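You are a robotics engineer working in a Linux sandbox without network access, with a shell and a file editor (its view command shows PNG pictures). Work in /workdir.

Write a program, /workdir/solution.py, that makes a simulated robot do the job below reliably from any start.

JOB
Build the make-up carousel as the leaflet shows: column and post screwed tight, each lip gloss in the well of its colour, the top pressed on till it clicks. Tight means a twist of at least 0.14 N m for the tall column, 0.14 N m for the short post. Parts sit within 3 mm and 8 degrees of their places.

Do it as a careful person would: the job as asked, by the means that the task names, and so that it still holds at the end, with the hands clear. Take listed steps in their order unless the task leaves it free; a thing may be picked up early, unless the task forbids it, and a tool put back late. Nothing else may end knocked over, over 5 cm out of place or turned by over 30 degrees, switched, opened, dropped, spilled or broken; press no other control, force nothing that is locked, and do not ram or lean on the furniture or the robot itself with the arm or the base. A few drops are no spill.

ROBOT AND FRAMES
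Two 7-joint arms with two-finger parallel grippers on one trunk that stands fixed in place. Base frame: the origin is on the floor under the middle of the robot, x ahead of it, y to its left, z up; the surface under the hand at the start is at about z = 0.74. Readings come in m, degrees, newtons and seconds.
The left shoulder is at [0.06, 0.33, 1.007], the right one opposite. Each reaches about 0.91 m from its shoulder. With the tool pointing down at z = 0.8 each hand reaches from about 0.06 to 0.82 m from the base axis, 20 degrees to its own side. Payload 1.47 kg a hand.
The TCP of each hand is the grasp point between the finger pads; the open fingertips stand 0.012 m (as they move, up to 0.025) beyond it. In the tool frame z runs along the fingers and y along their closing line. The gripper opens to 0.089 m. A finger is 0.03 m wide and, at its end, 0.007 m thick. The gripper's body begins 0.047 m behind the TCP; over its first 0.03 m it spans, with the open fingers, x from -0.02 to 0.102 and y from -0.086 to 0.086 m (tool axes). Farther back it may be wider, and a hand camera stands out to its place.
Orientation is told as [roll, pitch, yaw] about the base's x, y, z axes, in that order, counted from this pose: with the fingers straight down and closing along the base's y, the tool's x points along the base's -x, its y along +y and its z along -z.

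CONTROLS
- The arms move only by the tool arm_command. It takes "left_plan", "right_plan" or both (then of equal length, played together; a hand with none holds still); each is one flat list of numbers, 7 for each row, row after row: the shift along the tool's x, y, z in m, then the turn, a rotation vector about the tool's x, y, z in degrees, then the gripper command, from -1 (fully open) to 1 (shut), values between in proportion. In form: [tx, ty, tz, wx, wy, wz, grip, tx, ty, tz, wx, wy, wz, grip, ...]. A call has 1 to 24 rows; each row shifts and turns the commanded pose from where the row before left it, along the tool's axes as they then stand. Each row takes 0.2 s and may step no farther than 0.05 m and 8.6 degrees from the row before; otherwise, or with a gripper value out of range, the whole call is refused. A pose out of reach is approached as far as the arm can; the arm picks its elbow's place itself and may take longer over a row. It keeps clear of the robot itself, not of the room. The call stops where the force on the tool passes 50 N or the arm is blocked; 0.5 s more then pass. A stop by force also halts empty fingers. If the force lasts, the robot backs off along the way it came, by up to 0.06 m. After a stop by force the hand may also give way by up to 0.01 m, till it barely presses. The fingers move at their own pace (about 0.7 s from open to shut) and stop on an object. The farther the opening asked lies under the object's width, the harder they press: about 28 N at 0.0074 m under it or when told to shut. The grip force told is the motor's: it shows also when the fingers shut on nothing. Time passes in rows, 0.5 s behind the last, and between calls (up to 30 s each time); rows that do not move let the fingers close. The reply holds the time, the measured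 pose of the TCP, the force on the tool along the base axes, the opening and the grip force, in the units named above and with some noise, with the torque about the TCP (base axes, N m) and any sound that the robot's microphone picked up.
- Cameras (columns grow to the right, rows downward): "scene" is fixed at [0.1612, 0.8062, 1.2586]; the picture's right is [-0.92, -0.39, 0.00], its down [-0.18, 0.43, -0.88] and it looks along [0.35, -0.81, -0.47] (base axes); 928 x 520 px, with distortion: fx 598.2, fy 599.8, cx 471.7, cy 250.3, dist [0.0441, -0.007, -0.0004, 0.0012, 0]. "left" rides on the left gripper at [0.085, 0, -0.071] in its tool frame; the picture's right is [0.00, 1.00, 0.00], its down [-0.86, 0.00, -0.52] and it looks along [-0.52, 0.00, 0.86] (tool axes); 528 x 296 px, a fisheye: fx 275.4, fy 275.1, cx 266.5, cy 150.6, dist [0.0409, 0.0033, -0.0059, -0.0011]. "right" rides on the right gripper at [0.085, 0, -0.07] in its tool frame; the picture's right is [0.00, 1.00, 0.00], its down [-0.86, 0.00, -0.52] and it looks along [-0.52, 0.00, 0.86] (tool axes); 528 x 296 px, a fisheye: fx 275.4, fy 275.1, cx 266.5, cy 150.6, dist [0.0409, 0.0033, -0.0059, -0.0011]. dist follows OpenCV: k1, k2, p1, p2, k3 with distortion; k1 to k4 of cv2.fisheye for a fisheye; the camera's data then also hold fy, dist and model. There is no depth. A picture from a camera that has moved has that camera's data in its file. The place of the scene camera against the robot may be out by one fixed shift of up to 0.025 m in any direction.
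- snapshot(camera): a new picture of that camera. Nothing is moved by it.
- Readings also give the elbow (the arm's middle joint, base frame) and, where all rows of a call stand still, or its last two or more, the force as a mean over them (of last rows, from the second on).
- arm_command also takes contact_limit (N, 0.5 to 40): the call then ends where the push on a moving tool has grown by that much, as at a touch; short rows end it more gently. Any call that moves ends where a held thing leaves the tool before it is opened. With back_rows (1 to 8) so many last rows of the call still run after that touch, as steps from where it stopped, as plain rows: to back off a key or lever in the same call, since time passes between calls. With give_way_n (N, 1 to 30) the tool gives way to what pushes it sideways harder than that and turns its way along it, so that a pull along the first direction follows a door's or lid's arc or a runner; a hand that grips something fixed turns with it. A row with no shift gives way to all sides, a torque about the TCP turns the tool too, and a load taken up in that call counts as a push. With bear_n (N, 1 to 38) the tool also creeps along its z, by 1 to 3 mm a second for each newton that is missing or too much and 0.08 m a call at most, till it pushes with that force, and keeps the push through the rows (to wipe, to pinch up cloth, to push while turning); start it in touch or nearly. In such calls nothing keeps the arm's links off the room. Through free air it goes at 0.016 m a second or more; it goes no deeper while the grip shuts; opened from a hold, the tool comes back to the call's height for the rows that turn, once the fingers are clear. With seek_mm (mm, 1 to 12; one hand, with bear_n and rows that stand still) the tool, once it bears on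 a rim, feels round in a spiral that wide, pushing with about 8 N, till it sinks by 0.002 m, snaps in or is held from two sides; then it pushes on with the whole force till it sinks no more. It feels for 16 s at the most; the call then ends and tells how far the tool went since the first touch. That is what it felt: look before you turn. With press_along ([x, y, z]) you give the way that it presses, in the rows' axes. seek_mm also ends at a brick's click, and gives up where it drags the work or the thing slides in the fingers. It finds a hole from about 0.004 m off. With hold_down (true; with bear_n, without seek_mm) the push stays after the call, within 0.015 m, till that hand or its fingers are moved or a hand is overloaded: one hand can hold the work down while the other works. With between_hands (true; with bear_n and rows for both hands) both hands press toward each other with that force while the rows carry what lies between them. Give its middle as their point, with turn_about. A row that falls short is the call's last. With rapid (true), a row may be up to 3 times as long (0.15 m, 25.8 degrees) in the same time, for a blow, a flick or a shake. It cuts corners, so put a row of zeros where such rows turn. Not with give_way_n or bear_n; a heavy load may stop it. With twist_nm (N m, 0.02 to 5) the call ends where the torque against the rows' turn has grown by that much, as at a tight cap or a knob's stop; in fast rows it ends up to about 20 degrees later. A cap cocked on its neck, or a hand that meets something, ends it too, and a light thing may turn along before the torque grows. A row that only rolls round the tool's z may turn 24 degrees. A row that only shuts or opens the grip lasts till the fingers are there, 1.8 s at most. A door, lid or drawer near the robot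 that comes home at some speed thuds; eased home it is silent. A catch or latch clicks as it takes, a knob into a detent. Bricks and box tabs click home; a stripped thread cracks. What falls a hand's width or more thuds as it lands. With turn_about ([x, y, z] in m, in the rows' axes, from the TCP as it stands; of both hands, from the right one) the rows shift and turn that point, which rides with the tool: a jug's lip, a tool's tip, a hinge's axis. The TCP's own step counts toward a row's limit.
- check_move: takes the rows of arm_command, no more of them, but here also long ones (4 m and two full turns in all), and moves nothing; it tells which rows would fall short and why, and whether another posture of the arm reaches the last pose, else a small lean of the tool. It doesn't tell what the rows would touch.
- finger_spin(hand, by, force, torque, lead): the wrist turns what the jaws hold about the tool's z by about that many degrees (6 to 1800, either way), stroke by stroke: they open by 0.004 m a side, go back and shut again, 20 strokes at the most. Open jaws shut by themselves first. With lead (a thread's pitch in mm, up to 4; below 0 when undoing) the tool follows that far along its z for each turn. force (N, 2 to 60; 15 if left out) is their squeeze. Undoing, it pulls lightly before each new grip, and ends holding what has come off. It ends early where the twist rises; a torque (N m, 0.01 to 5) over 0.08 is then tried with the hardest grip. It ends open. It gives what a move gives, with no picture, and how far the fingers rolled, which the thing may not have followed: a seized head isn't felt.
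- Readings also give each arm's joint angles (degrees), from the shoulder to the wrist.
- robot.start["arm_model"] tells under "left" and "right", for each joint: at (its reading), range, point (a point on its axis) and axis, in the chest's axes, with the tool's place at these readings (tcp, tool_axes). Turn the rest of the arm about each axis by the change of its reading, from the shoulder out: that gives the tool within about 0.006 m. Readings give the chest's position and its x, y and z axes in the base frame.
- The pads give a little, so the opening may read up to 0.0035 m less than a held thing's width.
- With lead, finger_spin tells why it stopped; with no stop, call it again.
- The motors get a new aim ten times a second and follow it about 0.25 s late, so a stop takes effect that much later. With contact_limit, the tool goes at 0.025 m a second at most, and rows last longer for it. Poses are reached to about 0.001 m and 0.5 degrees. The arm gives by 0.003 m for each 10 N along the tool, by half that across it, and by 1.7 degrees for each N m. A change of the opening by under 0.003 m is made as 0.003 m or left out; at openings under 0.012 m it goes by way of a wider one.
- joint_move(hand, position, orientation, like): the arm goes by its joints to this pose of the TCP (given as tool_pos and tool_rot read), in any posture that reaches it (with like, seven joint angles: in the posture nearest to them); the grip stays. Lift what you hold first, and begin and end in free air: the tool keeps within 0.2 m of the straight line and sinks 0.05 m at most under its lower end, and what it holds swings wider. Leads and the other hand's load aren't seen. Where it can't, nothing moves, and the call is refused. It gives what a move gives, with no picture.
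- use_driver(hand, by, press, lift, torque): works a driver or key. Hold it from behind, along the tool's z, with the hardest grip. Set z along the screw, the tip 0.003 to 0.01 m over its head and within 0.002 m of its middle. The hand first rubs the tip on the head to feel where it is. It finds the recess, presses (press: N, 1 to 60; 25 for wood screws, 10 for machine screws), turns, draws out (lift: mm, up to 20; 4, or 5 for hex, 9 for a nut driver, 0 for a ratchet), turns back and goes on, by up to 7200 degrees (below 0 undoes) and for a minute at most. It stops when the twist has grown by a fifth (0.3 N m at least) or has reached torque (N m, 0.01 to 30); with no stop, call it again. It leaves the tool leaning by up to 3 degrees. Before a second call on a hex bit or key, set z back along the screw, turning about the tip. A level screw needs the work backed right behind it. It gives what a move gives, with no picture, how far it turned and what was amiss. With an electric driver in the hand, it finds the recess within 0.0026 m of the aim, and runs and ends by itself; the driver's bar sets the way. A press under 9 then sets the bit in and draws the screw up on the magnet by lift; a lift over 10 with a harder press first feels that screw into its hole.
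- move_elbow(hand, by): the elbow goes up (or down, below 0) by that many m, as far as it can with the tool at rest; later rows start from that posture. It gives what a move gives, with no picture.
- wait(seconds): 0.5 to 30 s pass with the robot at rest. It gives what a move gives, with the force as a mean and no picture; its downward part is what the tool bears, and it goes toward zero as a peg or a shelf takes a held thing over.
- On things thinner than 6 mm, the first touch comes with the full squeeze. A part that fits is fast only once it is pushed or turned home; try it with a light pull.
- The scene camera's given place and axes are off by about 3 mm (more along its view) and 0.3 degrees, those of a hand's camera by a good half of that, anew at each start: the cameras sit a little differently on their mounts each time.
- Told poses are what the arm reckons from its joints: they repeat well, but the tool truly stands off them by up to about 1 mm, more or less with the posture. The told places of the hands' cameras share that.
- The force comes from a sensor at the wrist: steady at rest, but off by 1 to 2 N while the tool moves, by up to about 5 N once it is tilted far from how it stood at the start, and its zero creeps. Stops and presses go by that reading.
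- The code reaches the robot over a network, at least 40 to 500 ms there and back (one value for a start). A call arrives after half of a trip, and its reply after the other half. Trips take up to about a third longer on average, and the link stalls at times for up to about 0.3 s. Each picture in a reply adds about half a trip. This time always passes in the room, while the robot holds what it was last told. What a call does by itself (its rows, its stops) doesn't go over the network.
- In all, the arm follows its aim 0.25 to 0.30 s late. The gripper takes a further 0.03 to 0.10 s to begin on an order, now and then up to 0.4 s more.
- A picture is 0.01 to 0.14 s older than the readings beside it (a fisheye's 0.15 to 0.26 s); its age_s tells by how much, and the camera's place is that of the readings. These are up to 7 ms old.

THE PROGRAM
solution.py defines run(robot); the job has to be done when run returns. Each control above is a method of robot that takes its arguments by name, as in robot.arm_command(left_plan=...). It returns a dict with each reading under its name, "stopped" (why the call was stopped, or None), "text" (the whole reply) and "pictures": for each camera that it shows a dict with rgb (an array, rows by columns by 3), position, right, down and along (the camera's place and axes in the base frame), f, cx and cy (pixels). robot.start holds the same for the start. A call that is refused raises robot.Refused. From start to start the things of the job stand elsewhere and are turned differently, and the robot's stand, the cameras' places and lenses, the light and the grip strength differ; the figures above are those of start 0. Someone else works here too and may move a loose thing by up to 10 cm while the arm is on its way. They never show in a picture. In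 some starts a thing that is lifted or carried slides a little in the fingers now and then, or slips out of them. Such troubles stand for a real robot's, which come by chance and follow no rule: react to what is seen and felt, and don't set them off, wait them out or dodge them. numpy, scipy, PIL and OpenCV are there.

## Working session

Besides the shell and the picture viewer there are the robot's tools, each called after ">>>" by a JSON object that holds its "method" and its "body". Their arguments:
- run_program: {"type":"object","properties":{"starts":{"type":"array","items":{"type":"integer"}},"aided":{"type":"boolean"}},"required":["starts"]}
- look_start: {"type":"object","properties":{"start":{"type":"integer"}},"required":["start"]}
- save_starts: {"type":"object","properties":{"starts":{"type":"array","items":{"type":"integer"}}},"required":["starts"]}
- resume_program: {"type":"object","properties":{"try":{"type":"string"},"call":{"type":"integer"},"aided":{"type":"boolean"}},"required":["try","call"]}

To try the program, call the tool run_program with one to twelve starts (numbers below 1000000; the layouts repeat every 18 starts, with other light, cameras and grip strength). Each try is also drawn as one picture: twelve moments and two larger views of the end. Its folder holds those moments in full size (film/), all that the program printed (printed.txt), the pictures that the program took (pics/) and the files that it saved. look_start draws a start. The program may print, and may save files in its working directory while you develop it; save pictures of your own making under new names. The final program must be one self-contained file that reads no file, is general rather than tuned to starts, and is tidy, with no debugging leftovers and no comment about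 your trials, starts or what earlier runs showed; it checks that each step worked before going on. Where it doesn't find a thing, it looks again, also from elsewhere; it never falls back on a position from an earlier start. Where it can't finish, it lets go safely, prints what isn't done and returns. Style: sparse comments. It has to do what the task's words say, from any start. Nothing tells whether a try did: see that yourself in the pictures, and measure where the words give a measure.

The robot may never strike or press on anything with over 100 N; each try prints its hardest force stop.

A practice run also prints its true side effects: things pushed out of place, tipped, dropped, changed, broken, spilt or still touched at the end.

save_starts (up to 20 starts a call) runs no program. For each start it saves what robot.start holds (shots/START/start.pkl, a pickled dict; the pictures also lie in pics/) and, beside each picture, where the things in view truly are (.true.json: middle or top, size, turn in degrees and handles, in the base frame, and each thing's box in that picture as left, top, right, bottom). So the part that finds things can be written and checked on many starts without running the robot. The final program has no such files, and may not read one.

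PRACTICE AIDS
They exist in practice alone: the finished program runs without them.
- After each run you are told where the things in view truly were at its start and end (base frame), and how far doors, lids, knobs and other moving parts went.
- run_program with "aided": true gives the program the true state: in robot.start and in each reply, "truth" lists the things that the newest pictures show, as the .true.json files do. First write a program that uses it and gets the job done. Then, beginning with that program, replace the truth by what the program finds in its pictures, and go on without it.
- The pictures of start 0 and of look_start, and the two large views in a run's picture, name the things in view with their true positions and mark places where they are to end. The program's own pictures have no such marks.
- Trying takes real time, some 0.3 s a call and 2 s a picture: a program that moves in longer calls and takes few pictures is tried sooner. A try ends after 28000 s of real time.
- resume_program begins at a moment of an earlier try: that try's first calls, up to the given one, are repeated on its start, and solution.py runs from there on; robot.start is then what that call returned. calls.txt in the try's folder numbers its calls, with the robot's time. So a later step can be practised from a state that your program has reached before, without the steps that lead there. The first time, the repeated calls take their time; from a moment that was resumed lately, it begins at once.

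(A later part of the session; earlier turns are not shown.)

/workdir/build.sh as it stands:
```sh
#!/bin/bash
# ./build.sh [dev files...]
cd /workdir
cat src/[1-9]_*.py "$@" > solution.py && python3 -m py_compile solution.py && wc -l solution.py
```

View /workdir/v/a.png

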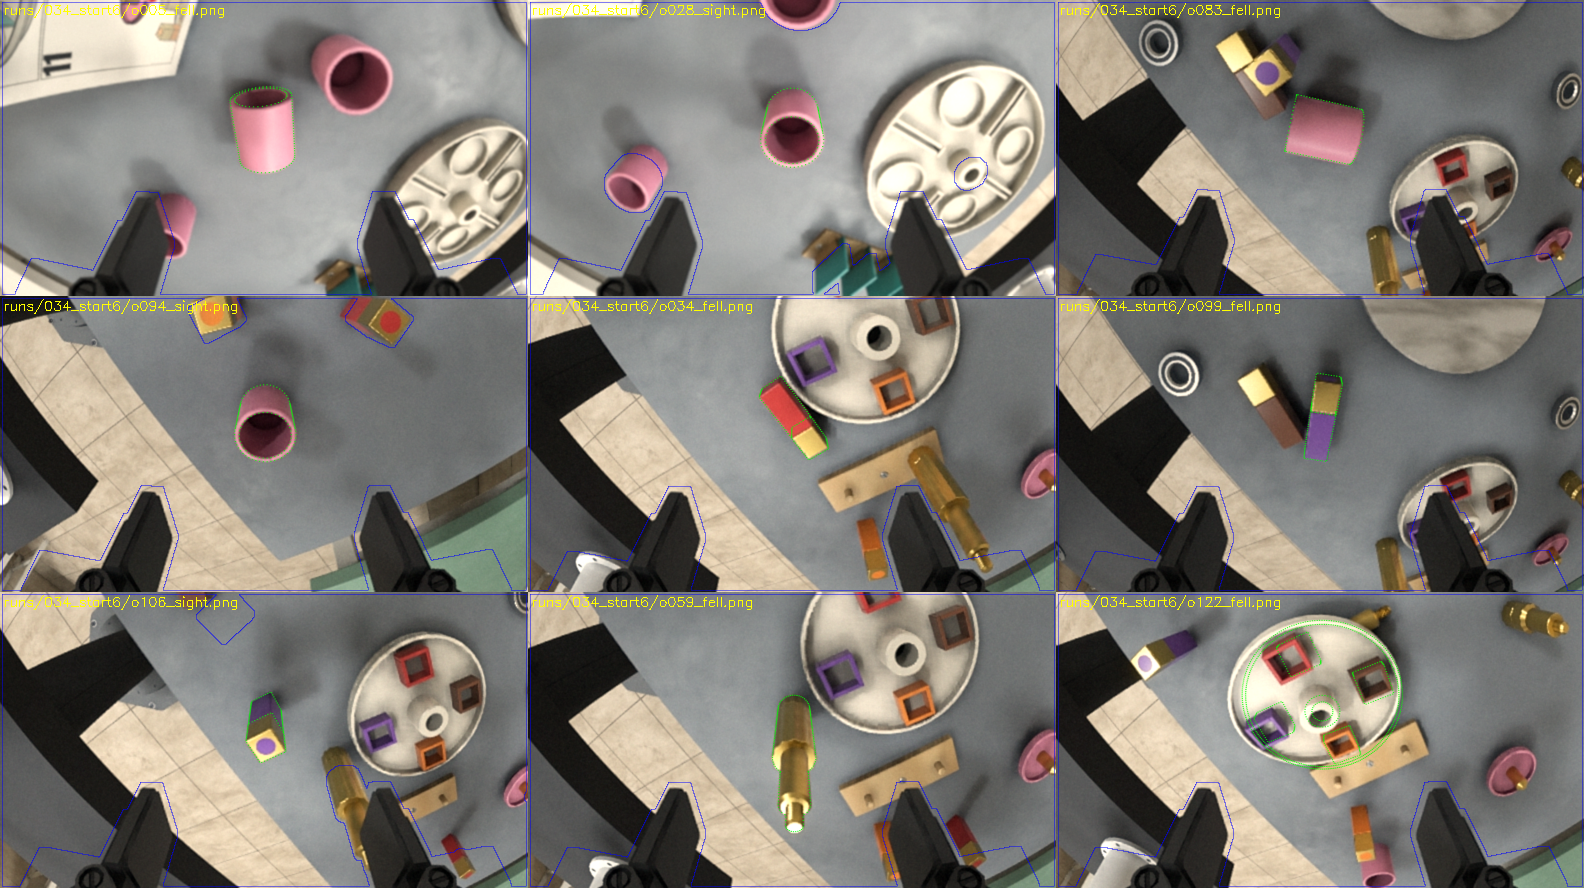

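```bash
cd /workdir && wc -l src/*.py && cat full.sh res.sh final.sh tr.sh
```

```text
  418 src/1_see.py
  252 src/2_find.py
  131 src/3_arm.py
  192 src/4_bench.py
  209 src/5_handle.py
  202 src/6_job.py
 1404 total
#!/bin/bash
cat > /workdir/x.py <<EOT
def run(robot):
    b = Job(Spy(robot)); HALTS[0] = ${1:-1}
    try:
        b.prepare(); save(b, 0); b.build(); b.finish(); print('BUILT')
    except Halt: pass
    except Trouble as t: print('GAVE UP', t)
EOT
/workdir/build.sh dev.py x.py
#!/bin/bash
# res.sh RUN STATE HALTS : build a dev solution that resumes from a saved state; prints the call number
n=$(grep "SAVED $2 +" /workdir/runs/$1/trace.txt | tail -1 | awk '{print $4}')
cat > /workdir/x.py <<EOT
def run(robot):
    b = Job(Spy(robot, $n)); HALTS[0] = ${3:-1}; load(b, '$1/state_$2.pkl')
    try:
        ${4:-b.build()}
        b.finish(); print('BUILT')
    except Halt: pass
    except Trouble as t: print('GAVE UP', t)
EOT
/workdir/build.sh dev.py x.py; echo call $n; wc -l /workdir/runs/$1/calls.txt
#!/bin/bash
cd /workdir
cat src/[1-9]_*.py | grep -v '^ *\(trace\|save\|halt\)(' > solution.py && python3 -m py_compile solution.py && wc -l solution.py
#!/bin/bash
sed 's/  */ /g;s/np.float[0-9]*//g;s/array//g;s/\[ /[/g' /workdir/runs/$1/trace.txt | cut -c1-${2:-170}
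```

```bash
cd /workdir && cat src/1_see.py src/3_arm.py
```

```text
"""Builds the make-up carousel with two arms, guided by the hand cameras and by touch."""
import contextlib
import copy
import functools
import itertools
import re

import cv2
import numpy as np
from scipy import ndimage
from scipy.spatial.transform import Rotation

MM = 0.001
TABLE = 0.74
UP = np.array([0.0, 0.0, 1.0])
DOWN = np.diag([-1.0, 1.0, -1.0])


# ---------------------------------------------------------------- geometry

def pose(x=0.0, y=0.0, z=0.0, roll=0.0, pitch=0.0, yaw=0.0):
    T = np.eye(4)
    T[:3, :3] = Rotation.from_euler("xyz", [roll, pitch, yaw], degrees=True).as_matrix()
    T[:3, 3] = x, y, z
    return T


def moved(T, x=0.0, y=0.0, z=0.0):
    return pose(x, y, z) @ T


def turned(T, yaw):
    out = pose(yaw=yaw) @ T
    out[:3, 3] = T[:3, 3]
    return out


def twist(v):
    T = pose(*v[:3])
    T[:3, :3] = Rotation.from_rotvec(v[3:]).as_matrix()
    return T


def apply(T, points):
    return np.asarray(points) @ T[:3, :3].T + T[:3, 3]


def inv(T):
    return np.linalg.inv(T)


def norm(v):
    return np.linalg.norm(v, axis=-1)


def wrap(angle, period=360.0):
    return (angle + period / 2) % period - period / 2


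def bearing(v):
    return np.degrees(np.arctan2(v[1], v[0]))


def between(a, b):
    return np.degrees(np.arccos(np.clip(a @ b / (norm(a) * norm(b)), -1, 1)))


def ring_of(r, n=40):
    a = np.arange(n) * 2 * np.pi / n
    return r * np.stack([np.cos(a), np.sin(a)], 1)


def box_of(hx, hy):
    return np.array([[hx, hy], [-hx, hy], [-hx, -hy], [hx, -hy]], float)


def placed(outline, radius, yaw):
    return (outline + [radius, 0]) @ pose(yaw=yaw)[:2, :2].T


# ---------------------------------------------------------------- the parts

# Each channel is a mix of red, green and blue that is high on a face of that colour.
CHANNELS = {"light": (.33, .34, .33), "brass": (.6, .4, -1), "pink": (.8, -1, .2), "teal": (-1, .6, .4),
            "red": (1, -.5, -.5), "orange": (1, 0, -1), "brown": (1.4, -.4, -1), "purple": (.3, -1, .7)}
# Ranges of hue, saturation and value.
COLOURS = {"purple": (-115, -70, .28, 1, .1, 2), "pink": (-48, -10, .2, 1, .08, 2), "red": (-9, 9, .42, 1, .12, 2),
           "brown": (9, 27, .25, .62, .1, .45), "orange": (19, 31, .6, 1, .26, 2), "brass": (31, 56, .42, 1, .12, 2),
           "teal": (-200, -160, .3, 1, .1, 2)}
GLOSSES = ("red", "orange", "brown", "purple")


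class Shape:
    """Prisms and the edges that a camera can see of them, in mm over the middle of the base."""

    def __init__(self, period=None):
        self.period = period
        self.solids, self.hulls, self.edges = [], [], np.zeros((0, 14))

    def edge(self, a, b, left, right, colour, solid=-1):
        a, b = np.array(a) * MM, np.array(b) * MM
        n = max(1, round(norm(b - a) / 0.002))
        points = a + np.outer((np.arange(n) + 0.5) / n, b - a)
        rest = np.r_[(b - a) / norm(b - a), left, right, list(CHANNELS).index(colour), solid]
        self.edges = np.r_[self.edges, np.c_[points, np.tile(rest, (n, 1))]]

    def rim(self, outline, z, hole=False):
        """The border of a light face that looks up."""
        outline = outline[::-1] if hole else outline
        for a, b in zip(outline, np.roll(outline, -1, 0)):
            self.edge([*a, z], [*b, z], UP, 0 * UP, "light")
        return self

    def solid(self, outline, z0, z1, colour=None):
        corners = np.array([[*p, z] for z in (z0, z1) for p in outline]) * MM
        self.solids.append(corners)
        if colour:
            ahead = np.roll(outline, -1, 0)
            sides = np.c_[(ahead - outline)[:, ::-1] * [1, -1], np.zeros(len(outline))]
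            for a, b, side, before in zip(outline, ahead, sides, np.roll(sides, 1, 0)):
                self.edge([*a, z1], [*b, z1], UP, side, colour, len(self.hulls))
                self.edge([*a, z0], [*b, z0], side, -UP, colour, len(self.hulls))
                self.edge([*a, z0], [*a, z1], before, side, colour, len(self.hulls))
            self.hulls.append((corners, colour))
        return self

    def rods(self, colour, *steps):
        for r, z0, z1 in steps:
            self.solid(ring_of(r, 24 if r < 15 else 48), z0, z1, colour)
        return self

    @property
    def corners(self):
        return np.vstack(self.solids)

    def points(self):
        """Points all over the surface."""
        rims = [np.linspace(a, b, 6) for corners in self.solids for a, b in zip(*np.split(corners, 2))]
        return np.vstack([np.vstack(rims) * [k, k, 1] for k in (1, 0.7, 0.4)])

    @property
    def height(self):
        return self.corners[:, 2].max()

    @property
    def radius(self):
        return norm(self.corners[:, :2]).max()


SEAT_R, SLOT_R, WELL_R = 62.0, 64.0, 44.0
HUB_H = 28.3


def deck(outer, rim_height):
    shape = Shape(90).solid(ring_of(outer), 0, rim_height).solid(ring_of(13.3), 0, HUB_H)
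    shape.rim(ring_of(outer, 120), rim_height).rim(ring_of(outer - 3, 120), rim_height, hole=True)
    return shape.rim(ring_of(13.3), HUB_H).rim(ring_of(8, 30), HUB_H, hole=True)


def large_deck():
    shape = deck(95, 18)
    for yaw in range(0, 360, 90):
        shape.rim(placed(ring_of(23.5), SEAT_R, yaw + 45), 12)
        shape.rim(placed(ring_of(20.45), SEAT_R, yaw + 45), 12, hole=True)
        for side in (-3.6, 3.6):
            wall = placed(box_of(25, 1.53) + [0, side], SLOT_R, yaw)
            for a, b in (wall[:2], wall[2:]):
                shape.edge([*a, 14], [*b, 14], UP, 0 * UP, "light")
    return shape


def small_deck(colours=()):
    shape = deck(66.2, 11.7)
    for k, colour in enumerate(colours):
        shape.solid(placed(box_of(12.4, 12.4), WELL_R, 90 * k), 4.5, 17.1, colour)
    return shape


SHAPES = {
    "foot": Shape().solid(ring_of(72), 0, 12).rim(ring_of(72, 100), 12)
                   .rods("brass", (12, 12, 16), (7.5, 16, 53.5), (3.7, 53.5, 65.7)),
    "ring": Shape().solid(ring_of(17), 0, 9).rim(ring_of(14.35), 9, hole=True).rim(ring_of(11.05), 9),
    "large deck": large_deck(),
    "small deck": small_deck(),
    "column": Shape().rods("brass", (12.2, 0, 65.5), (7.3, 65.5, 103), (3.7, 103, 115.2)),
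    "post": Shape().rods("brass", (12.3, 0, 26.3), (8.6, 26.3, 55.8), (4.1, 55.8, 64.8)),
    "divider": Shape(180).solid(box_of(27.5, 1.5), 0, 44, "teal"),
    "pot": Shape().rods("pink", (20, 0, 46)).rim(ring_of(17), 46, hole=True),
    "top": Shape().solid(ring_of(12), 0, 12.5).rods("pink", (31, 12.5, 20)).rods("brass", (6.9, 14.7, 38))
                  .solid(ring_of(4), 38, 43).rim(ring_of(28, 60), 20, hole=True),
    **{colour: Shape(90).solid(box_of(8.7, 8.7), 0, 39, colour).solid(box_of(8.8, 8.8), 39, 62, "brass")
       for colour in GLOSSES},
}


# ---------------------------------------------------------------- the hand

def fingertip(opening):
    """How far the fingertips stand beyond the TCP."""
    return np.sqrt(0.055 ** 2 - (opening / 2 - 0.009) ** 2) - 0.0303


def hand_boxes(opening):
    """Lower and upper corners of boxes round the hand in the tool frame; the first six are the fingers."""
    w, tip = opening / 2, fingertip(opening)
    boxes = []
    for half, y0, y1, z0, z1 in ((.015, w, w + .007, tip - .04, tip), (.009, w + .007, w + .013, tip - .04, tip - .011),
                                 (.015, w + .003, w + .036, -.085, tip - .04)):
        boxes += [((-half, y0, z0), (half, y1, z1)), ((-half, -y1, z0), (half, -y0, z1))]
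    boxes += [((-.028, -.04, -.09), (.028, .04, -.05)), ((-.04, -.052, -.3), (.04, .052, -.09)),
              ((-.06, -.02, -.127), (-.03, .02, -.087)), ((.072, -.016, -.11), (.111, .016, -.068)),
              ((.03, -.012, -.14), (.08, .012, -.087)), ((-.11, -.11, -.3), (.11, .11, -.2))]
    return np.array(boxes)


def box_points(box, spacing):
    axes = [np.linspace(a, b, int(np.ceil((b - a) / spacing)) + 1) for a, b in box.T]
    points = np.stack(np.meshgrid(*axes), -1).reshape(-1, 3)
    return points[((points == box[0]) | (points == box[1])).any(1)]


@functools.cache
def hand_points(opening, spacing):
    return np.vstack([box_points(box, spacing) for box in hand_boxes(opening)])


# ---------------------------------------------------------------- pictures

class Eye:
    """What is known of one hand camera: its colour balance and the error of its mount."""

    def __init__(self, picture, tool):
        self.tool = inv(camera_pose(picture)) @ tool
        self.table_colour = None
        self.mount = np.eye(4)


def camera_pose(picture):
    T = pose(*picture["position"])
    T[:3, :3] = Rotation.from_matrix(np.array([picture[key] for key in ("right", "down", "along")]).T).as_matrix()
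    return T


class View:
    def __init__(self, picture, eye, opening):
        self.eye, self.rgb = eye, np.asarray(picture["rgb"], np.float32)
        self.h, self.w = self.rgb.shape[:2]
        self.f, self.centre = np.array([picture["f"], picture["fy"]]), np.array([picture["cx"], picture["cy"]])
        self.dist = np.r_[np.array(picture["dist"])[::-1], 1]
        self.told = camera_pose(picture)
        self.tool = self.told @ eye.tool
        self.cache = {}
        fingers = [self.cover(apply(self.tool, box_points(box, 1))) for box in hand_boxes(opening)[:6]]
        self.clear = 1 - cv2.dilate(np.max(fingers, 0), np.ones((7, 7) if opening > 0.06 else (2, 2), np.uint8))
        self.clear[:2] = self.clear[-2:] = self.clear[:, :2] = self.clear[:, -2:] = 0

    @property
    def camera(self):
        return self.told @ self.eye.mount

    def without(self, parts, above=TABLE):
        """This view with whatever of the parts stands higher than a level blanked out."""
        view = copy.copy(self)
        for corners in (apply(part.T, corners) for part in parts for corners in part.shape.solids):
            if corners[:, 2].max() > above:
                cover = self.cover(np.maximum(corners, [-np.inf, -np.inf, above]))
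                view.clear = view.clear * (1 - cv2.dilate(cover, np.ones((5, 5), np.uint8)))
        return view

    def project(self, points):
        camera = self.camera
        q = (points - camera[:3, 3]) @ camera[:3, :3]
        r = np.hypot(q[..., 0], q[..., 1]) + 1e-12
        angle = np.minimum(np.arctan2(r, q[..., 2]), 1.4)
        return q[..., :2] * (angle * np.polyval(self.dist, angle ** 2) / r)[..., None] * self.f + self.centre

    def cover(self, points):
        hull = cv2.convexHull(np.round(self.project(points) * 8).astype(np.int32))
        return cv2.fillConvexPoly(np.zeros((self.h, self.w), np.uint8), hull, 1, shift=3)

    @staticmethod
    def sample(image, uv, border=cv2.BORDER_CONSTANT):
        uv = uv.astype(np.float32)
        if uv.ndim == 2:
            return View.sample(image, uv[None], border)[0] if len(uv) else np.zeros(0)
        return cv2.remap(image, uv[..., 0], uv[..., 1], cv2.INTER_LINEAR, borderMode=border)

    def table_pixels(self):
        x, y = np.meshgrid(np.arange(.45, .8, .01), np.arange(-.55, .5, .01))
        uv = self.project(np.stack([x, y, 0 * x + TABLE], -1))
        return self.sample(cv2.blur(self.rgb, (3, 3)), uv)[self.sample(self.clear, uv) > 0]

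    def balanced(self, blur):
        return cv2.GaussianBlur(self.rgb, (0, 0), blur) * (0.425 / self.eye.table_colour).astype(np.float32)

    def shade(self):
        return np.log(self.balanced(0.8)[..., 1] + 0.05)

    def channels(self, blur):
        """All channels, one under the other."""
        if blur not in self.cache:
            mixed = self.balanced(blur) @ np.array(list(CHANNELS.values()), np.float32).T
            self.cache[blur] = np.ascontiguousarray(np.vstack(mixed.transpose(2, 0, 1)))
        return self.cache[blur]

    def mask(self, colour):
        if colour not in self.cache:
            image = self.balanced(0.8)
            if colour == "table":
                mask = (np.ptp(image, axis=2) < 0.02 + 0.09 * image[..., 1]) & (abs(image[..., 1] - 0.38) < 0.2)
            else:
                h, s, v = cv2.split(cv2.cvtColor(image * np.float32([0.94, 1, 1.08]), cv2.COLOR_RGB2HSV))
                h = (h + 200) % 360 - 200
                h0, h1, s0, s1, v0, v1 = COLOURS[colour]
                mask = (h > h0) & (h <= h1) & (s >= s0) & (s <= s1) & (v > v0) & (v < v1)
            self.cache[colour] = mask.astype(np.float32)
        return self.cache[colour]

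    def outline(self, shape, T):
        """The shape's visible edges: points, pixels, outward normals, channel offsets and pixels per metre."""
        E = shape.edges
        sight = apply(inv(T), self.camera[:3, 3]) - E[:, :3]
        side = ((E[:, 6:9] * sight).sum(1) > 0).astype(int) - ((E[:, 9:12] * sight).sum(1) > 0)
        E, side = E[side != 0], side[side != 0]
        points = apply(T, E[:, :3])
        uv = self.project(points)
        J = np.stack([self.project(points + 1e-4 * axis) - uv for axis in np.eye(3)], 2) / 1e-4
        along = np.einsum("nij,nj->ni", J, E[:, 3:6] @ T[:3, :3].T * side[:, None])
        normal = along[:, ::-1] * [-1, 1] / (norm(along)[:, None] + 1e-9)
        keep = self.sample(self.clear, uv) > 0
        for k, (corners, colour) in enumerate(shape.hulls if len(shape.hulls) > 1 else ()):
            hides = [i for i, (other, c) in enumerate(shape.hulls)
                     if i != k and (c == colour or other[-1, 2] < corners[-1, 2])]
            keep &= ~(np.isin(E[:, 13], hides) & (self.sample(self.cover(apply(T, corners)), uv + 2 * normal) > 0))
        return points[keep], uv[keep], normal[keep], np.outer(E[keep, 12], [0, self.h]), J[keep]

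    def edges_near(self, uv, normal, channel, reach):
        """How far along each normal the nearest edge lies, and how clear it is."""
        s = np.arange(-reach - 0.75, reach + 0.8, 0.25)
        line = (uv + channel)[:, None] + s[:, None] * normal[:, None]
        along = normal[:, None, ::-1] * [1, -1]
        profile = sum(self.sample(self.channels(0.6), line + k * along) for k in (-1, 0, 1)) / 3
        fall, s = profile[:, :-6] - profile[:, 6:], s[3:-3]
        peak = np.zeros_like(fall, bool)
        peak[:, 1:-1] = (fall[:, 1:-1] >= fall[:, :-2]) & (fall[:, 1:-1] >= fall[:, 2:])
        merit = np.where(peak, np.sqrt(np.maximum(fall, 0)) * np.exp(-0.4 * (s / reach) ** 2), 0)
        i, rows = np.clip(merit.argmax(1), 1, len(s) - 2), np.arange(len(uv))
        a, b, c = fall[rows, i - 1], fall[rows, i], fall[rows, i + 1]
        offset = s[i] + 0.25 * np.clip((a - c) / (2 * (a - 2 * b + c) - 1e-9), -1, 1)
        return offset, np.clip((b - 0.015) / 0.03, 0, 1) * (merit[rows, i] > 0)


def sweep(shape, T, views, span, step, yaws=(0,)):
    """The best match among all level shifts and the given turns of a pose."""
    ticks = np.arange(-round(span / step), round(span / step) + 1) * step
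    shifts = np.array(list(itertools.product(ticks, ticks)))
    best = (-np.inf, T)
    for yaw in yaws:
        trial, score, count = turned(T, yaw), np.zeros(len(shifts)), 10
        for view in views:
            _, uv, normal, channel, J = view.outline(shape, trial)
            if len(uv):
                gap = float(np.clip(np.round(0.7 * step * np.median(norm(J[:, 0]))), 1, 3))
                image = view.channels(0.7 * gap)
                at = uv + channel + np.einsum("nij,kj->kni", J[:, :, :2], shifts)
                fall = view.sample(image, at - gap * normal) - view.sample(image, at + gap * normal)
                score += np.tanh(fall / 0.08).sum(1)
                count += len(uv)
        if score.max() / count > best[0]:
            best = (score.max() / count, moved(trial, *shifts[score.argmax()]))
    return best[1]


def fit(shape, T, views, sigma, frame=None, reaches=(3, 2, 1.5, 1.5), eye=None):
    """Refines a pose on the edges and tells the share of them that match.

    sigma: how far it may be out, in mm and degrees along and about the axes of frame.
    eye: a camera whose mount is refined as well."""
    frame = pose(*T[:3, 3]) if frame is None else frame
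    sigma = np.r_[sigma, [2, 2, 2, .2, .2, .2] if eye else np.zeros(6)] * np.tile([MM] * 3 + [np.pi / 180] * 3, 2)
    prior, total, start, share = 1 / (sigma + 1e-7) ** 2, np.zeros(12), T, 0.0
    mount = eye.mount if eye else None
    for reach in reaches:
        rows, offsets, weights = [], [], []
        for view in views:
            points, uv, normal, channel, J = view.outline(shape, T)
            if len(uv):
                offset, weight = view.edges_near(uv, normal, channel, reach)
                g = np.einsum("ni,nij->nj", normal, J)
                blocks = [np.c_[g @ F[:3, :3], np.cross(points - F[:3, 3], g) @ F[:3, :3]] for F in (frame, view.camera)]
                rows.append(np.c_[blocks[0], -blocks[1]])
                offsets.append(offset)
                weights.append(weight)
        if sum(map(len, rows)) < 12:
            return T, 0.0
        A, offset, weight = np.vstack(rows), np.concatenate(offsets), np.concatenate(weights)
        step = np.zeros(12)
        for k in range(8):
            robust = 2 * weight / (1 + ((offset - A @ step) / (reach * (1 if k < 2 else 0.3))) ** 2)
            step = np.linalg.solve(A.T @ (A * robust[:, None]) + np.diag(prior), A.T @ (robust * offset) - prior * total)
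        total += step
        T = frame @ twist(total[:6]) @ inv(frame) @ start
        if eye:
            eye.mount = mount @ twist(total[6:])
        share = np.mean(weight * (abs(offset - A @ step) < 0.8))
    return T, share


def painted(shape, T, views):
    """The share of the shape's picture that has the colour it should."""
    good = count = 0
    for view in views:
        covers = [(view.cover(apply(T, corners)), colour) for corners, colour in shape.hulls]
        whole = cv2.erode(np.max([cover for cover, _ in covers], 0), np.ones((3, 3), np.uint8)) * view.clear
        good += (whole * np.max([cover * view.mask(colour) for cover, colour in covers], 0)).sum()
        count += whole.sum()
    return good / max(count, 1)


# ---------------------------------------------------------------- the arms

class Trouble(Exception):
    """Something went wrong that a new attempt may mend."""


def tool_at(x, y, z, yaw, lean=0.0):
    """A tool pose; lean tips the wrist toward the camera's side."""
    return pose(x, y, z, pitch=-lean, yaw=yaw) @ pose(pitch=180)


def tilt_of(T):
    """The level rotation vector that takes straight down to the tool's axis."""
    axis = np.cross(-UP, T[:3, 2])
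    return axis / (norm(axis) + 1e-12) * np.radians(between(-UP, T[:3, 2]))


def difference(a, b):
    """The shift and the rotation vector from pose a to pose b, in the base frame."""
    return np.r_[b[:3, 3] - a[:3, 3], Rotation.from_matrix(b[:3, :3] @ a[:3, :3].T).as_rotvec()]


def changed(T, change):
    out = twist(change) @ pose(*-T[:3, 3]) @ T
    return moved(out, *T[:3, 3])


def jaws(opening):
    return float(np.clip((0.0448 - opening) / 0.0455, -1, 1))


class Arm:
    def __init__(self, robot, name):
        self.robot, self.name, self.side = robot, name, 1 if name == "left" else -1
        self.shoulder = np.array([0.06, 0.33 * self.side, 1.007])
        self.grip, self.width = -1.0, 0.0
        self.held = self.hold = self.sag = None
        self.note(robot.start)
        self.aim, self.eye = self.tool, Eye(robot.start["pictures"][name], self.tool)

    def note(self, reply):
        read = lambda key: np.array(reply[f"{self.name}_{key}"])
        self.tool = pose(*read("tool_pos"), *read("tool_rot")) @ pose(pitch=180)
        self.opening, self.force, self.joints = float(read("opening")), read("wrist_force"), read("joint angles")
        self.reply = reply
        self.stopped = reply.get("stopped") or ("out of reach" if "out of reach" in reply["text"] else None)

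    @property
    def gripping(self):
        return self.opening > self.width - 0.002

    def wrist(self, T):
        """How far the arm has to stretch for a pose, and the turn of its last joint counted from the stop."""
        back = apply(inv(T), self.shoulder) + [0, 0, 0.2467]
        return np.hypot(norm(back[:2]) - 0.076, back[2]), self.side * bearing(back) % 360

    def spin(self, T):
        """The tool's turn about the vertical, unwrapped to lie within the last joint's range."""
        yaw = bearing(-Rotation.from_rotvec(-tilt_of(T)).apply(T[:3, 0]))
        rough = bearing(T[:3, 3] - self.shoulder) + self.side * self.wrist(T)[1]
        return rough + wrap(yaw - rough)

    def rows(self, poses):
        rows = []
        for a, b in zip([self.aim] + poses, poses):
            step = inv(a) @ b
            rows += [*step[:3, 3], *Rotation.from_matrix(step[:3, :3]).as_rotvec(degrees=True), self.grip]
        return {f"{self.name}_plan": [float(value) for value in rows]}

    def play(self, poses, rest=0, **options):
        """Goes through the poses, one a row, and tells whether it got to the last."""
        poses = list(poses) or [self.aim]
        poses += poses[-1:] * rest
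        for chunk in np.array_split(np.arange(len(poses)), -(-len(poses) // 24)):
            chunk = [poses[i] for i in chunk]
            self.note(self.robot.arm_command(**self.rows(chunk), **options))
            if self.stopped and "on the row's line" in self.stopped:
                way = [changed(a, difference(a, b) * k / 20) for a, b in zip([self.aim] + chunk, chunk) for k in range(21)]
                self.aim = min(way, key=lambda T: norm(difference(T, self.tool) * [1, 1, 1, .05, .05, .05]))
            else:
                self.aim = self.tool if self.stopped or "bear_n" in options else chunk[-1]
            if self.held and (not self.gripping or "left the tool" in self.reply["text"]):
                trace("slip", None, None, None, f"{self.opening} {self.width} {self.stopped} {vec(self.tool)}")
                self.width = np.inf
                raise Trouble(f"the {self.held} slipped out of the fingers")
            if self.stopped:
                return False
        return True

    def line(self, goal, step=0.02, **options):
        change = difference(self.aim, goal)
        count = int(max(norm(change[:3]) / step, np.degrees(norm(change[3:])) / 6)) + 1
        return self.play([changed(self.aim, change * (k + 1) / count) for k in range(count)], **options)

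    def swing(self, goal):
        """Goes by the joints into the posture with the elbow up and the shoulder leaning forward."""
        angles = Rotation.from_matrix(goal[:3, :3] @ DOWN).as_euler("xyz", degrees=True)
        like = [-bearing(goal[:3, 3] - self.shoulder) - 15 * self.side, 20, 15 * self.side, 100, 0, 70,
                self.wrist(goal)[1] - 180]
        try:
            self.note(self.robot.joint_move(hand=self.name, position=goal[:3, 3].tolist(), orientation=angles.tolist(),
                                            like=[float(angle) for angle in like]))
            self.aim = self.tool if self.stopped else goal
        except self.robot.Refused:
            pass

    def settle(self, goal, within=0.0004):
        """Brings the held part's base to its place for this pose, making up for the joints' sticking."""
        self.line(goal, 0.005)
        for _ in range(5):
            miss = (goal @ self.hold - self.tool @ self.hold)[:3, 3]
            if norm(miss[:2]) < within and abs(miss[2]) < 0.0015:
                break
            aim = moved(self.aim, *0.7 * miss)
            self.play([moved(aim, z=0.003), aim])

    def lower(self, z, step, limit):
        """Goes straight down till the TCP is at z, and tells whether it got there without a touch."""
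        return self.line(moved(self.aim, z=z - self.tool[2, 3]), step, contact_limit=limit)

    def set_opening(self, opening):
        self.grip = jaws(opening) if opening else 1.0
        self.play([])

    def look(self):
        picture = self.robot.snapshot(camera=self.name)["pictures"][self.name]
        view = View(picture, self.eye, self.opening)
        self.tool = view.tool
        return view
```

```bash
cd /workdir && cat src/2_find.py
```

```text
# ---------------------------------------------------------------- finding things on the table

CELL = 0.0025
ORIGIN = np.array([0.22, -0.80])
GRID = ORIGIN + CELL * np.stack(np.meshgrid(np.arange(320), np.arange(640), indexing="ij"), -1)
DECKS = ("large deck", "small deck")
PEG_H, RACK_H = 0.008, 0.006
# The least score at which a part counts as seen.
SURE = {"large deck": 0.22, "small deck": 0.25, "foot": 0.3, "ring": 0.35, "column": 0.33, "post": 0.42, "top": 0.45,
        "pot": 0.35, "divider": 0.42, **dict.fromkeys(GLOSSES, 0.3)}


class Part:
    def __init__(self, kind, T, score=1.0):
        self.kind, self.T, self.score, self.shape = kind, T, score, SHAPES[kind]
        self.on = self.wells = None

    @property
    def middle(self):
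        return apply(self.T, [0, 0, self.shape.height / 2])

    @property
    def sure(self):
        return self.score > SURE[self.kind]

    @property
    def upright(self):
        return self.T[2, 2] > 0.9

    @property
    def corners(self):
        return apply(self.T, self.shape.corners)

    def __str__(self):
        return f"{self.kind} lip gloss" if self.kind in GLOSSES else self.kind


def cells(xy):
    index = np.round((np.asarray(xy)[..., :2] - ORIGIN) / CELL).astype(int)
    return np.clip(index[..., 0], 0, GRID.shape[0] - 1), np.clip(index[..., 1], 0, GRID.shape[1] - 1)


def disc(radius):
    n = int(np.ceil(radius / CELL))
    return (np.hypot(*np.mgrid[-n:n + 1, -n:n + 1]) * CELL <= radius + 1e-9).astype(np.uint8)


def footprint(points):
    hull = cv2.convexHull(np.round((points[:, 1::-1] - ORIGIN[::-1]) / CELL * 8).astype(np.int32))
    return cv2.fillConvexPoly(np.zeros(GRID.shape[:2], np.uint8), hull, 1, shift=3)


def distances(mask):
    """How far each cell is from the mask."""
    return ndimage.distance_transform_edt(mask == 0) * CELL


def cheapest(cost):
    return GRID[np.unravel_index(cost.argmin(), cost.shape)]


def sharpness(view, points):
    sight = view.camera[:3, 3] - points
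    return np.maximum(sight[..., 2], 0) / norm(sight) ** 3


def plan_views(views, images, height):
    """Pictures laid out on a level plane, each with the weight of its cells."""
    for view, image in zip(views, images):
        if ("plan", height) not in view.cache:
            points = np.dstack([GRID, np.full(GRID.shape[:2], TABLE + height)])
            view.cache["plan", height] = np.float32(view.project(points)), np.float32(sharpness(view, points))
        uv, weight = view.cache["plan", height]
        yield view.sample(image, uv), view.sample(view.clear, uv) * weight


def blend(views, images, height):
    layers = list(plan_views(views, images, height))
    return sum(image * weight for image, weight in layers) / (sum(weight for _, weight in layers) + 0.5)


def vote(views, colour, height):
    return blend(views, [view.mask(colour) for view in views], height)


def peaks(score, apart, least, most):
    found, score = [], score.copy()
    while len(found) < most and score.max() > least:
        found.append(cheapest(-score))
        score[norm(GRID - found[-1]) < apart] = -np.inf
    return found


def band(image, r0, r1):
    kernel = disc(r1).astype(np.float32)
    if r0:
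        kernel -= np.pad(disc(r0), (len(kernel) - len(disc(r0))) // 2)
    return cv2.filter2D(np.float32(image), -1, kernel / kernel.sum())


def circles(views, r, height):
    """How well the edges in the pictures follow a circle round each cell."""
    total, count = 0, 0.5
    for image, weight in plan_views(views, [view.shade() for view in views], height):
        slope, weight = np.tensordot([1, 1j], np.gradient(image), 1), cv2.erode(weight, disc(CELL))
        total, count = total + weight * slope ** 2 / (abs(slope) ** 2 + 0.001), count + weight
    n = int(r / CELL) + 4
    way = np.tensordot([1, 1j], np.mgrid[-n:n + 1, -n:n + 1], 1) * CELL
    rim = np.exp(-((abs(way) - r) / CELL) ** 2)
    kernel = np.exp(2j * np.angle(way)) * rim / rim.sum()
    return sum(cv2.filter2D(np.float32(f(total / count)), -1, np.float32(f(kernel))) for f in (np.real, np.imag))


def best_views(views, point, count=3):
    point = np.array(point)
    around = point + np.c_[ring_of(0.025, 8), np.zeros(8)]
    merit = [sharpness(view, point) * view.sample(view.clear, view.project(around)).mean() ** 2 for view in views]
    return [views[i] for i in np.argsort(merit)[::-1][:count] if merit[i] > 0.25 * max(merit)]


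def candidates(kind, views):
    """Places where the colours or edges suggest a part of this kind."""
    if kind == "ring":
        grey = [view.shade() for view in views]
        lines = [np.minimum(abs(image - cv2.GaussianBlur(image, (0, 0), 2.5)), 0.08) / 0.08 for image in grey]
        lines, bare = blend(views, lines, 0.008), vote(views, "table", 0.008)
        plain = (band(bare, 0.02, 0.03) > 0.6) & (band(bare, 0, 0.017) > 0.2)
        return peaks(plain * (np.minimum(band(lines, 0, 0.011), band(lines, 0.011, 0.017)) - band(lines, 0.022, 0.03)),
                     0.02, 0.05, 14)
    if kind == "foot" or kind in DECKS:
        return peaks(circles(views, SHAPES[kind].radius - MM, SHAPES[kind].solids[0][-1, 2]), 0.04, 0.25, 4)
    colour, r = SHAPES[kind].hulls[0][1], min(SHAPES[kind].radius, 0.02)
    return peaks(band(vote(views, colour, 0.015), 0, r), 0.03, 0.15, 14 if colour in ("pink", "brass") else 6)


def postures(kind, fallen):
    """Resting poses about the part's middle, with the turns to try."""
    shape = SHAPES[kind]
    turns = range(0, shape.period, 10) if kind in GLOSSES + ("divider",) else (0,)
    if kind in ("column", "divider"):
        yield pose(z=PEG_H if kind == "column" else RACK_H), turns
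    if fallen or kind not in ("column", "post"):
        yield pose(), turns
    if kind == "post" or (fallen and kind in ("column", "pot", "divider") + GLOSSES):
        rest = pose(0, shape.height / 2, shape.corners[:, 1].max(), roll=90)
        yield rest, range(0, 360, 10)


def well_colours(T, views):
    """The small deck's pose with the red well on its x axis, and the wells' colours counted round from there."""
    angles = np.arange(0, 360, 3)
    walls = [np.c_[placed(np.vstack([box_of(11, 11), ring_of(11, 4)]), WELL_R, a), np.full(8, 16)] * MM for a in angles]
    walls = apply(T, np.array(walls))
    votes = {colour: sum(view.sample(view.mask(colour), view.project(walls)).mean(1) for view in views)
             for colour in GLOSSES}
    _, first, order = max((sum(votes[colour][(i + 30 * k) % 120] for k, colour in enumerate(order)), i, order)
                          for order in itertools.permutations(GLOSSES) if order[0] == "red" for i in range(120))
    return turned(T, angles[first]), order


def examine(kind, T, yaws, views, span=0.015, wells=None):
    """Fits one kind of part near a pose and scores the match."""
    part = Part(kind, T)
    centre, sigma = pose(*part.middle[:2], TABLE), (5, 5, 0, 0, 0, 10 if part.shape.period or not part.upright else 0)
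    trials = [centre @ pose(yaw=yaw) @ inv(centre) @ T for yaw in yaws]
    if kind == "divider" and part.upright and len(yaws) == 1:
        trials = [pose(*T[:3, 3], yaw=bearing(T[:, 0]), roll=lean) for lean in range(-6, 7, 2)]
        sigma = (5, 5, 0, 1.5, 0, 2)
    trials = [sweep(part.shape, trial, views, span, 0.003 if len(yaws) > 1 else 0.0015) for trial in trials]
    if len(trials) > 1:
        trials = [fit(part.shape, trial, views, sigma, frame=trial if part.upright else None, reaches=(3, 2))
                  for trial in trials]
        trials = [max(trials, key=lambda trial: trial[1] * painted(part.shape, trial[0], views))[0]]
    T = trials[0]
    if kind == "small deck":
        T, part.wells = (T, wells) if wells else well_colours(T, views)
        part.shape = small_deck(part.wells)
    if kind in DECKS:
        T = sweep(part.shape, T, views, 0.0015, 0.0015, np.arange(-45, 45, 1.5))
    part.T, part.score = fit(part.shape, T, views, sigma, frame=T if part.upright else None)
    if part.shape.hulls:
        part.score = np.sqrt(part.score * painted(part.shape, part.T, views))
    return part


def detect(kind, views, known, fallen=False):
    """Parts of this kind that aren't among the known ones, the likeliest first."""
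    taken = np.zeros(GRID.shape[:2], np.uint8)
    for part in known:
        taken |= footprint(part.corners)
    found = []
    for x, y in candidates(kind, views):
        near = best_views(views, (x, y, TABLE + 0.02))
        if near and not taken[cells((x, y))]:
            found += [examine(kind, pose(x, y, TABLE) @ rest, yaws, near) for rest, yaws in postures(kind, fallen)]
    distinct = []
    for part in sorted(found, key=lambda part: -part.score):
        if not taken[cells(part.middle)] and all(norm((part.middle - other.middle)[:2]) > 0.03 for other in distinct):
            distinct.append(part)
    return distinct


def rack_guess(views):
    """Rough poses of the four dividers, which stand side by side."""
    teal = np.min([vote(views, "teal", height) for height in (0.03, 0.04)], 0)
    labels, count = ndimage.label(cv2.morphologyEx(np.uint8(teal > 0.4), cv2.MORPH_CLOSE, disc(0.02)))
    if not count:
        return []
    points = GRID[labels == np.bincount(labels.ravel())[1:].argmax() + 1]
    rack = Shape()
    for k in range(4):
        rack.solid(box_of(27.5, 1.5) + [0, 36 * k - 54], 0, 44, "teal")
    axis = np.linalg.svd(points - points.mean(0), full_matrices=False)[2][0]
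    T = pose(*points.mean(0), TABLE + RACK_H, yaw=bearing(axis) + 90)
    near = best_views(views, T[:3, 3], 4)
    T = fit(rack, sweep(rack, T, near, 0.03, 0.003, range(-20, 21, 2)), near, (3, 3, 0, 0, 0, 3))[0]
    return [Part("divider", T @ pose(y=(36 * k - 54) * MM), painted(rack, T, near)) for k in range(4)]


class Table:
    """The table's extent and the height of whatever stands on it besides the parts."""

    def __init__(self, views, parts):
        layers = list(plan_views(views, [view.mask("table") for view in views], 0.0))
        best = np.max([weight for _, weight in layers], 0)
        bare = np.max([mask * (weight > 0.3 * best) for mask, weight in layers], 0) > 0.6
        mostly = vote(views, "table", 0.0) > 0.6
        labels, _ = ndimage.label(cv2.morphologyEx(np.uint8(mostly), cv2.MORPH_OPEN, disc(0.015)))
        self.top = footprint(np.vstack([GRID[labels == np.bincount(labels.ravel())[1:].argmax() + 1],
                                        *(part.corners[:, :2] for part in parts)]))
        fixed = np.uint8(~bare) * self.top
        for part in parts:
            if part.kind not in ("divider", "column"):
                fixed *= 1 - cv2.dilate(footprint(part.corners), disc(0.012))
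        fixed = cv2.morphologyEx(cv2.morphologyEx(fixed, cv2.MORPH_OPEN, disc(0.005)), cv2.MORPH_CLOSE, disc(0.01))
        labels, count = ndimage.label(fixed)
        low, tall = np.zeros_like(fixed), np.zeros_like(fixed)
        for blob in (footprint(GRID[labels == k + 1]) for k in range(count) if (labels == k + 1).sum() > 240):
            holder = any(blob[cells(part.middle)] for part in parts if part.kind in ("divider", "column"))
            (low if holder else tall)[blob > 0] = 1
        tall[int(GRID.shape[0] * 0.9):] = 1
        self.fixed = np.float32(np.maximum(0.022 * low, tall * np.clip(1.7 * distances(1 - tall) - 0.02, 0.022, 0.25)))

    def heights(self, parts):
        heights = self.fixed.copy()
        for part in parts:
            for corners in part.shape.solids:
                corners = apply(part.T, corners)
                heights = np.maximum(heights, footprint(corners) * np.float32(corners[:, 2].max() - TABLE))
        return heights
```

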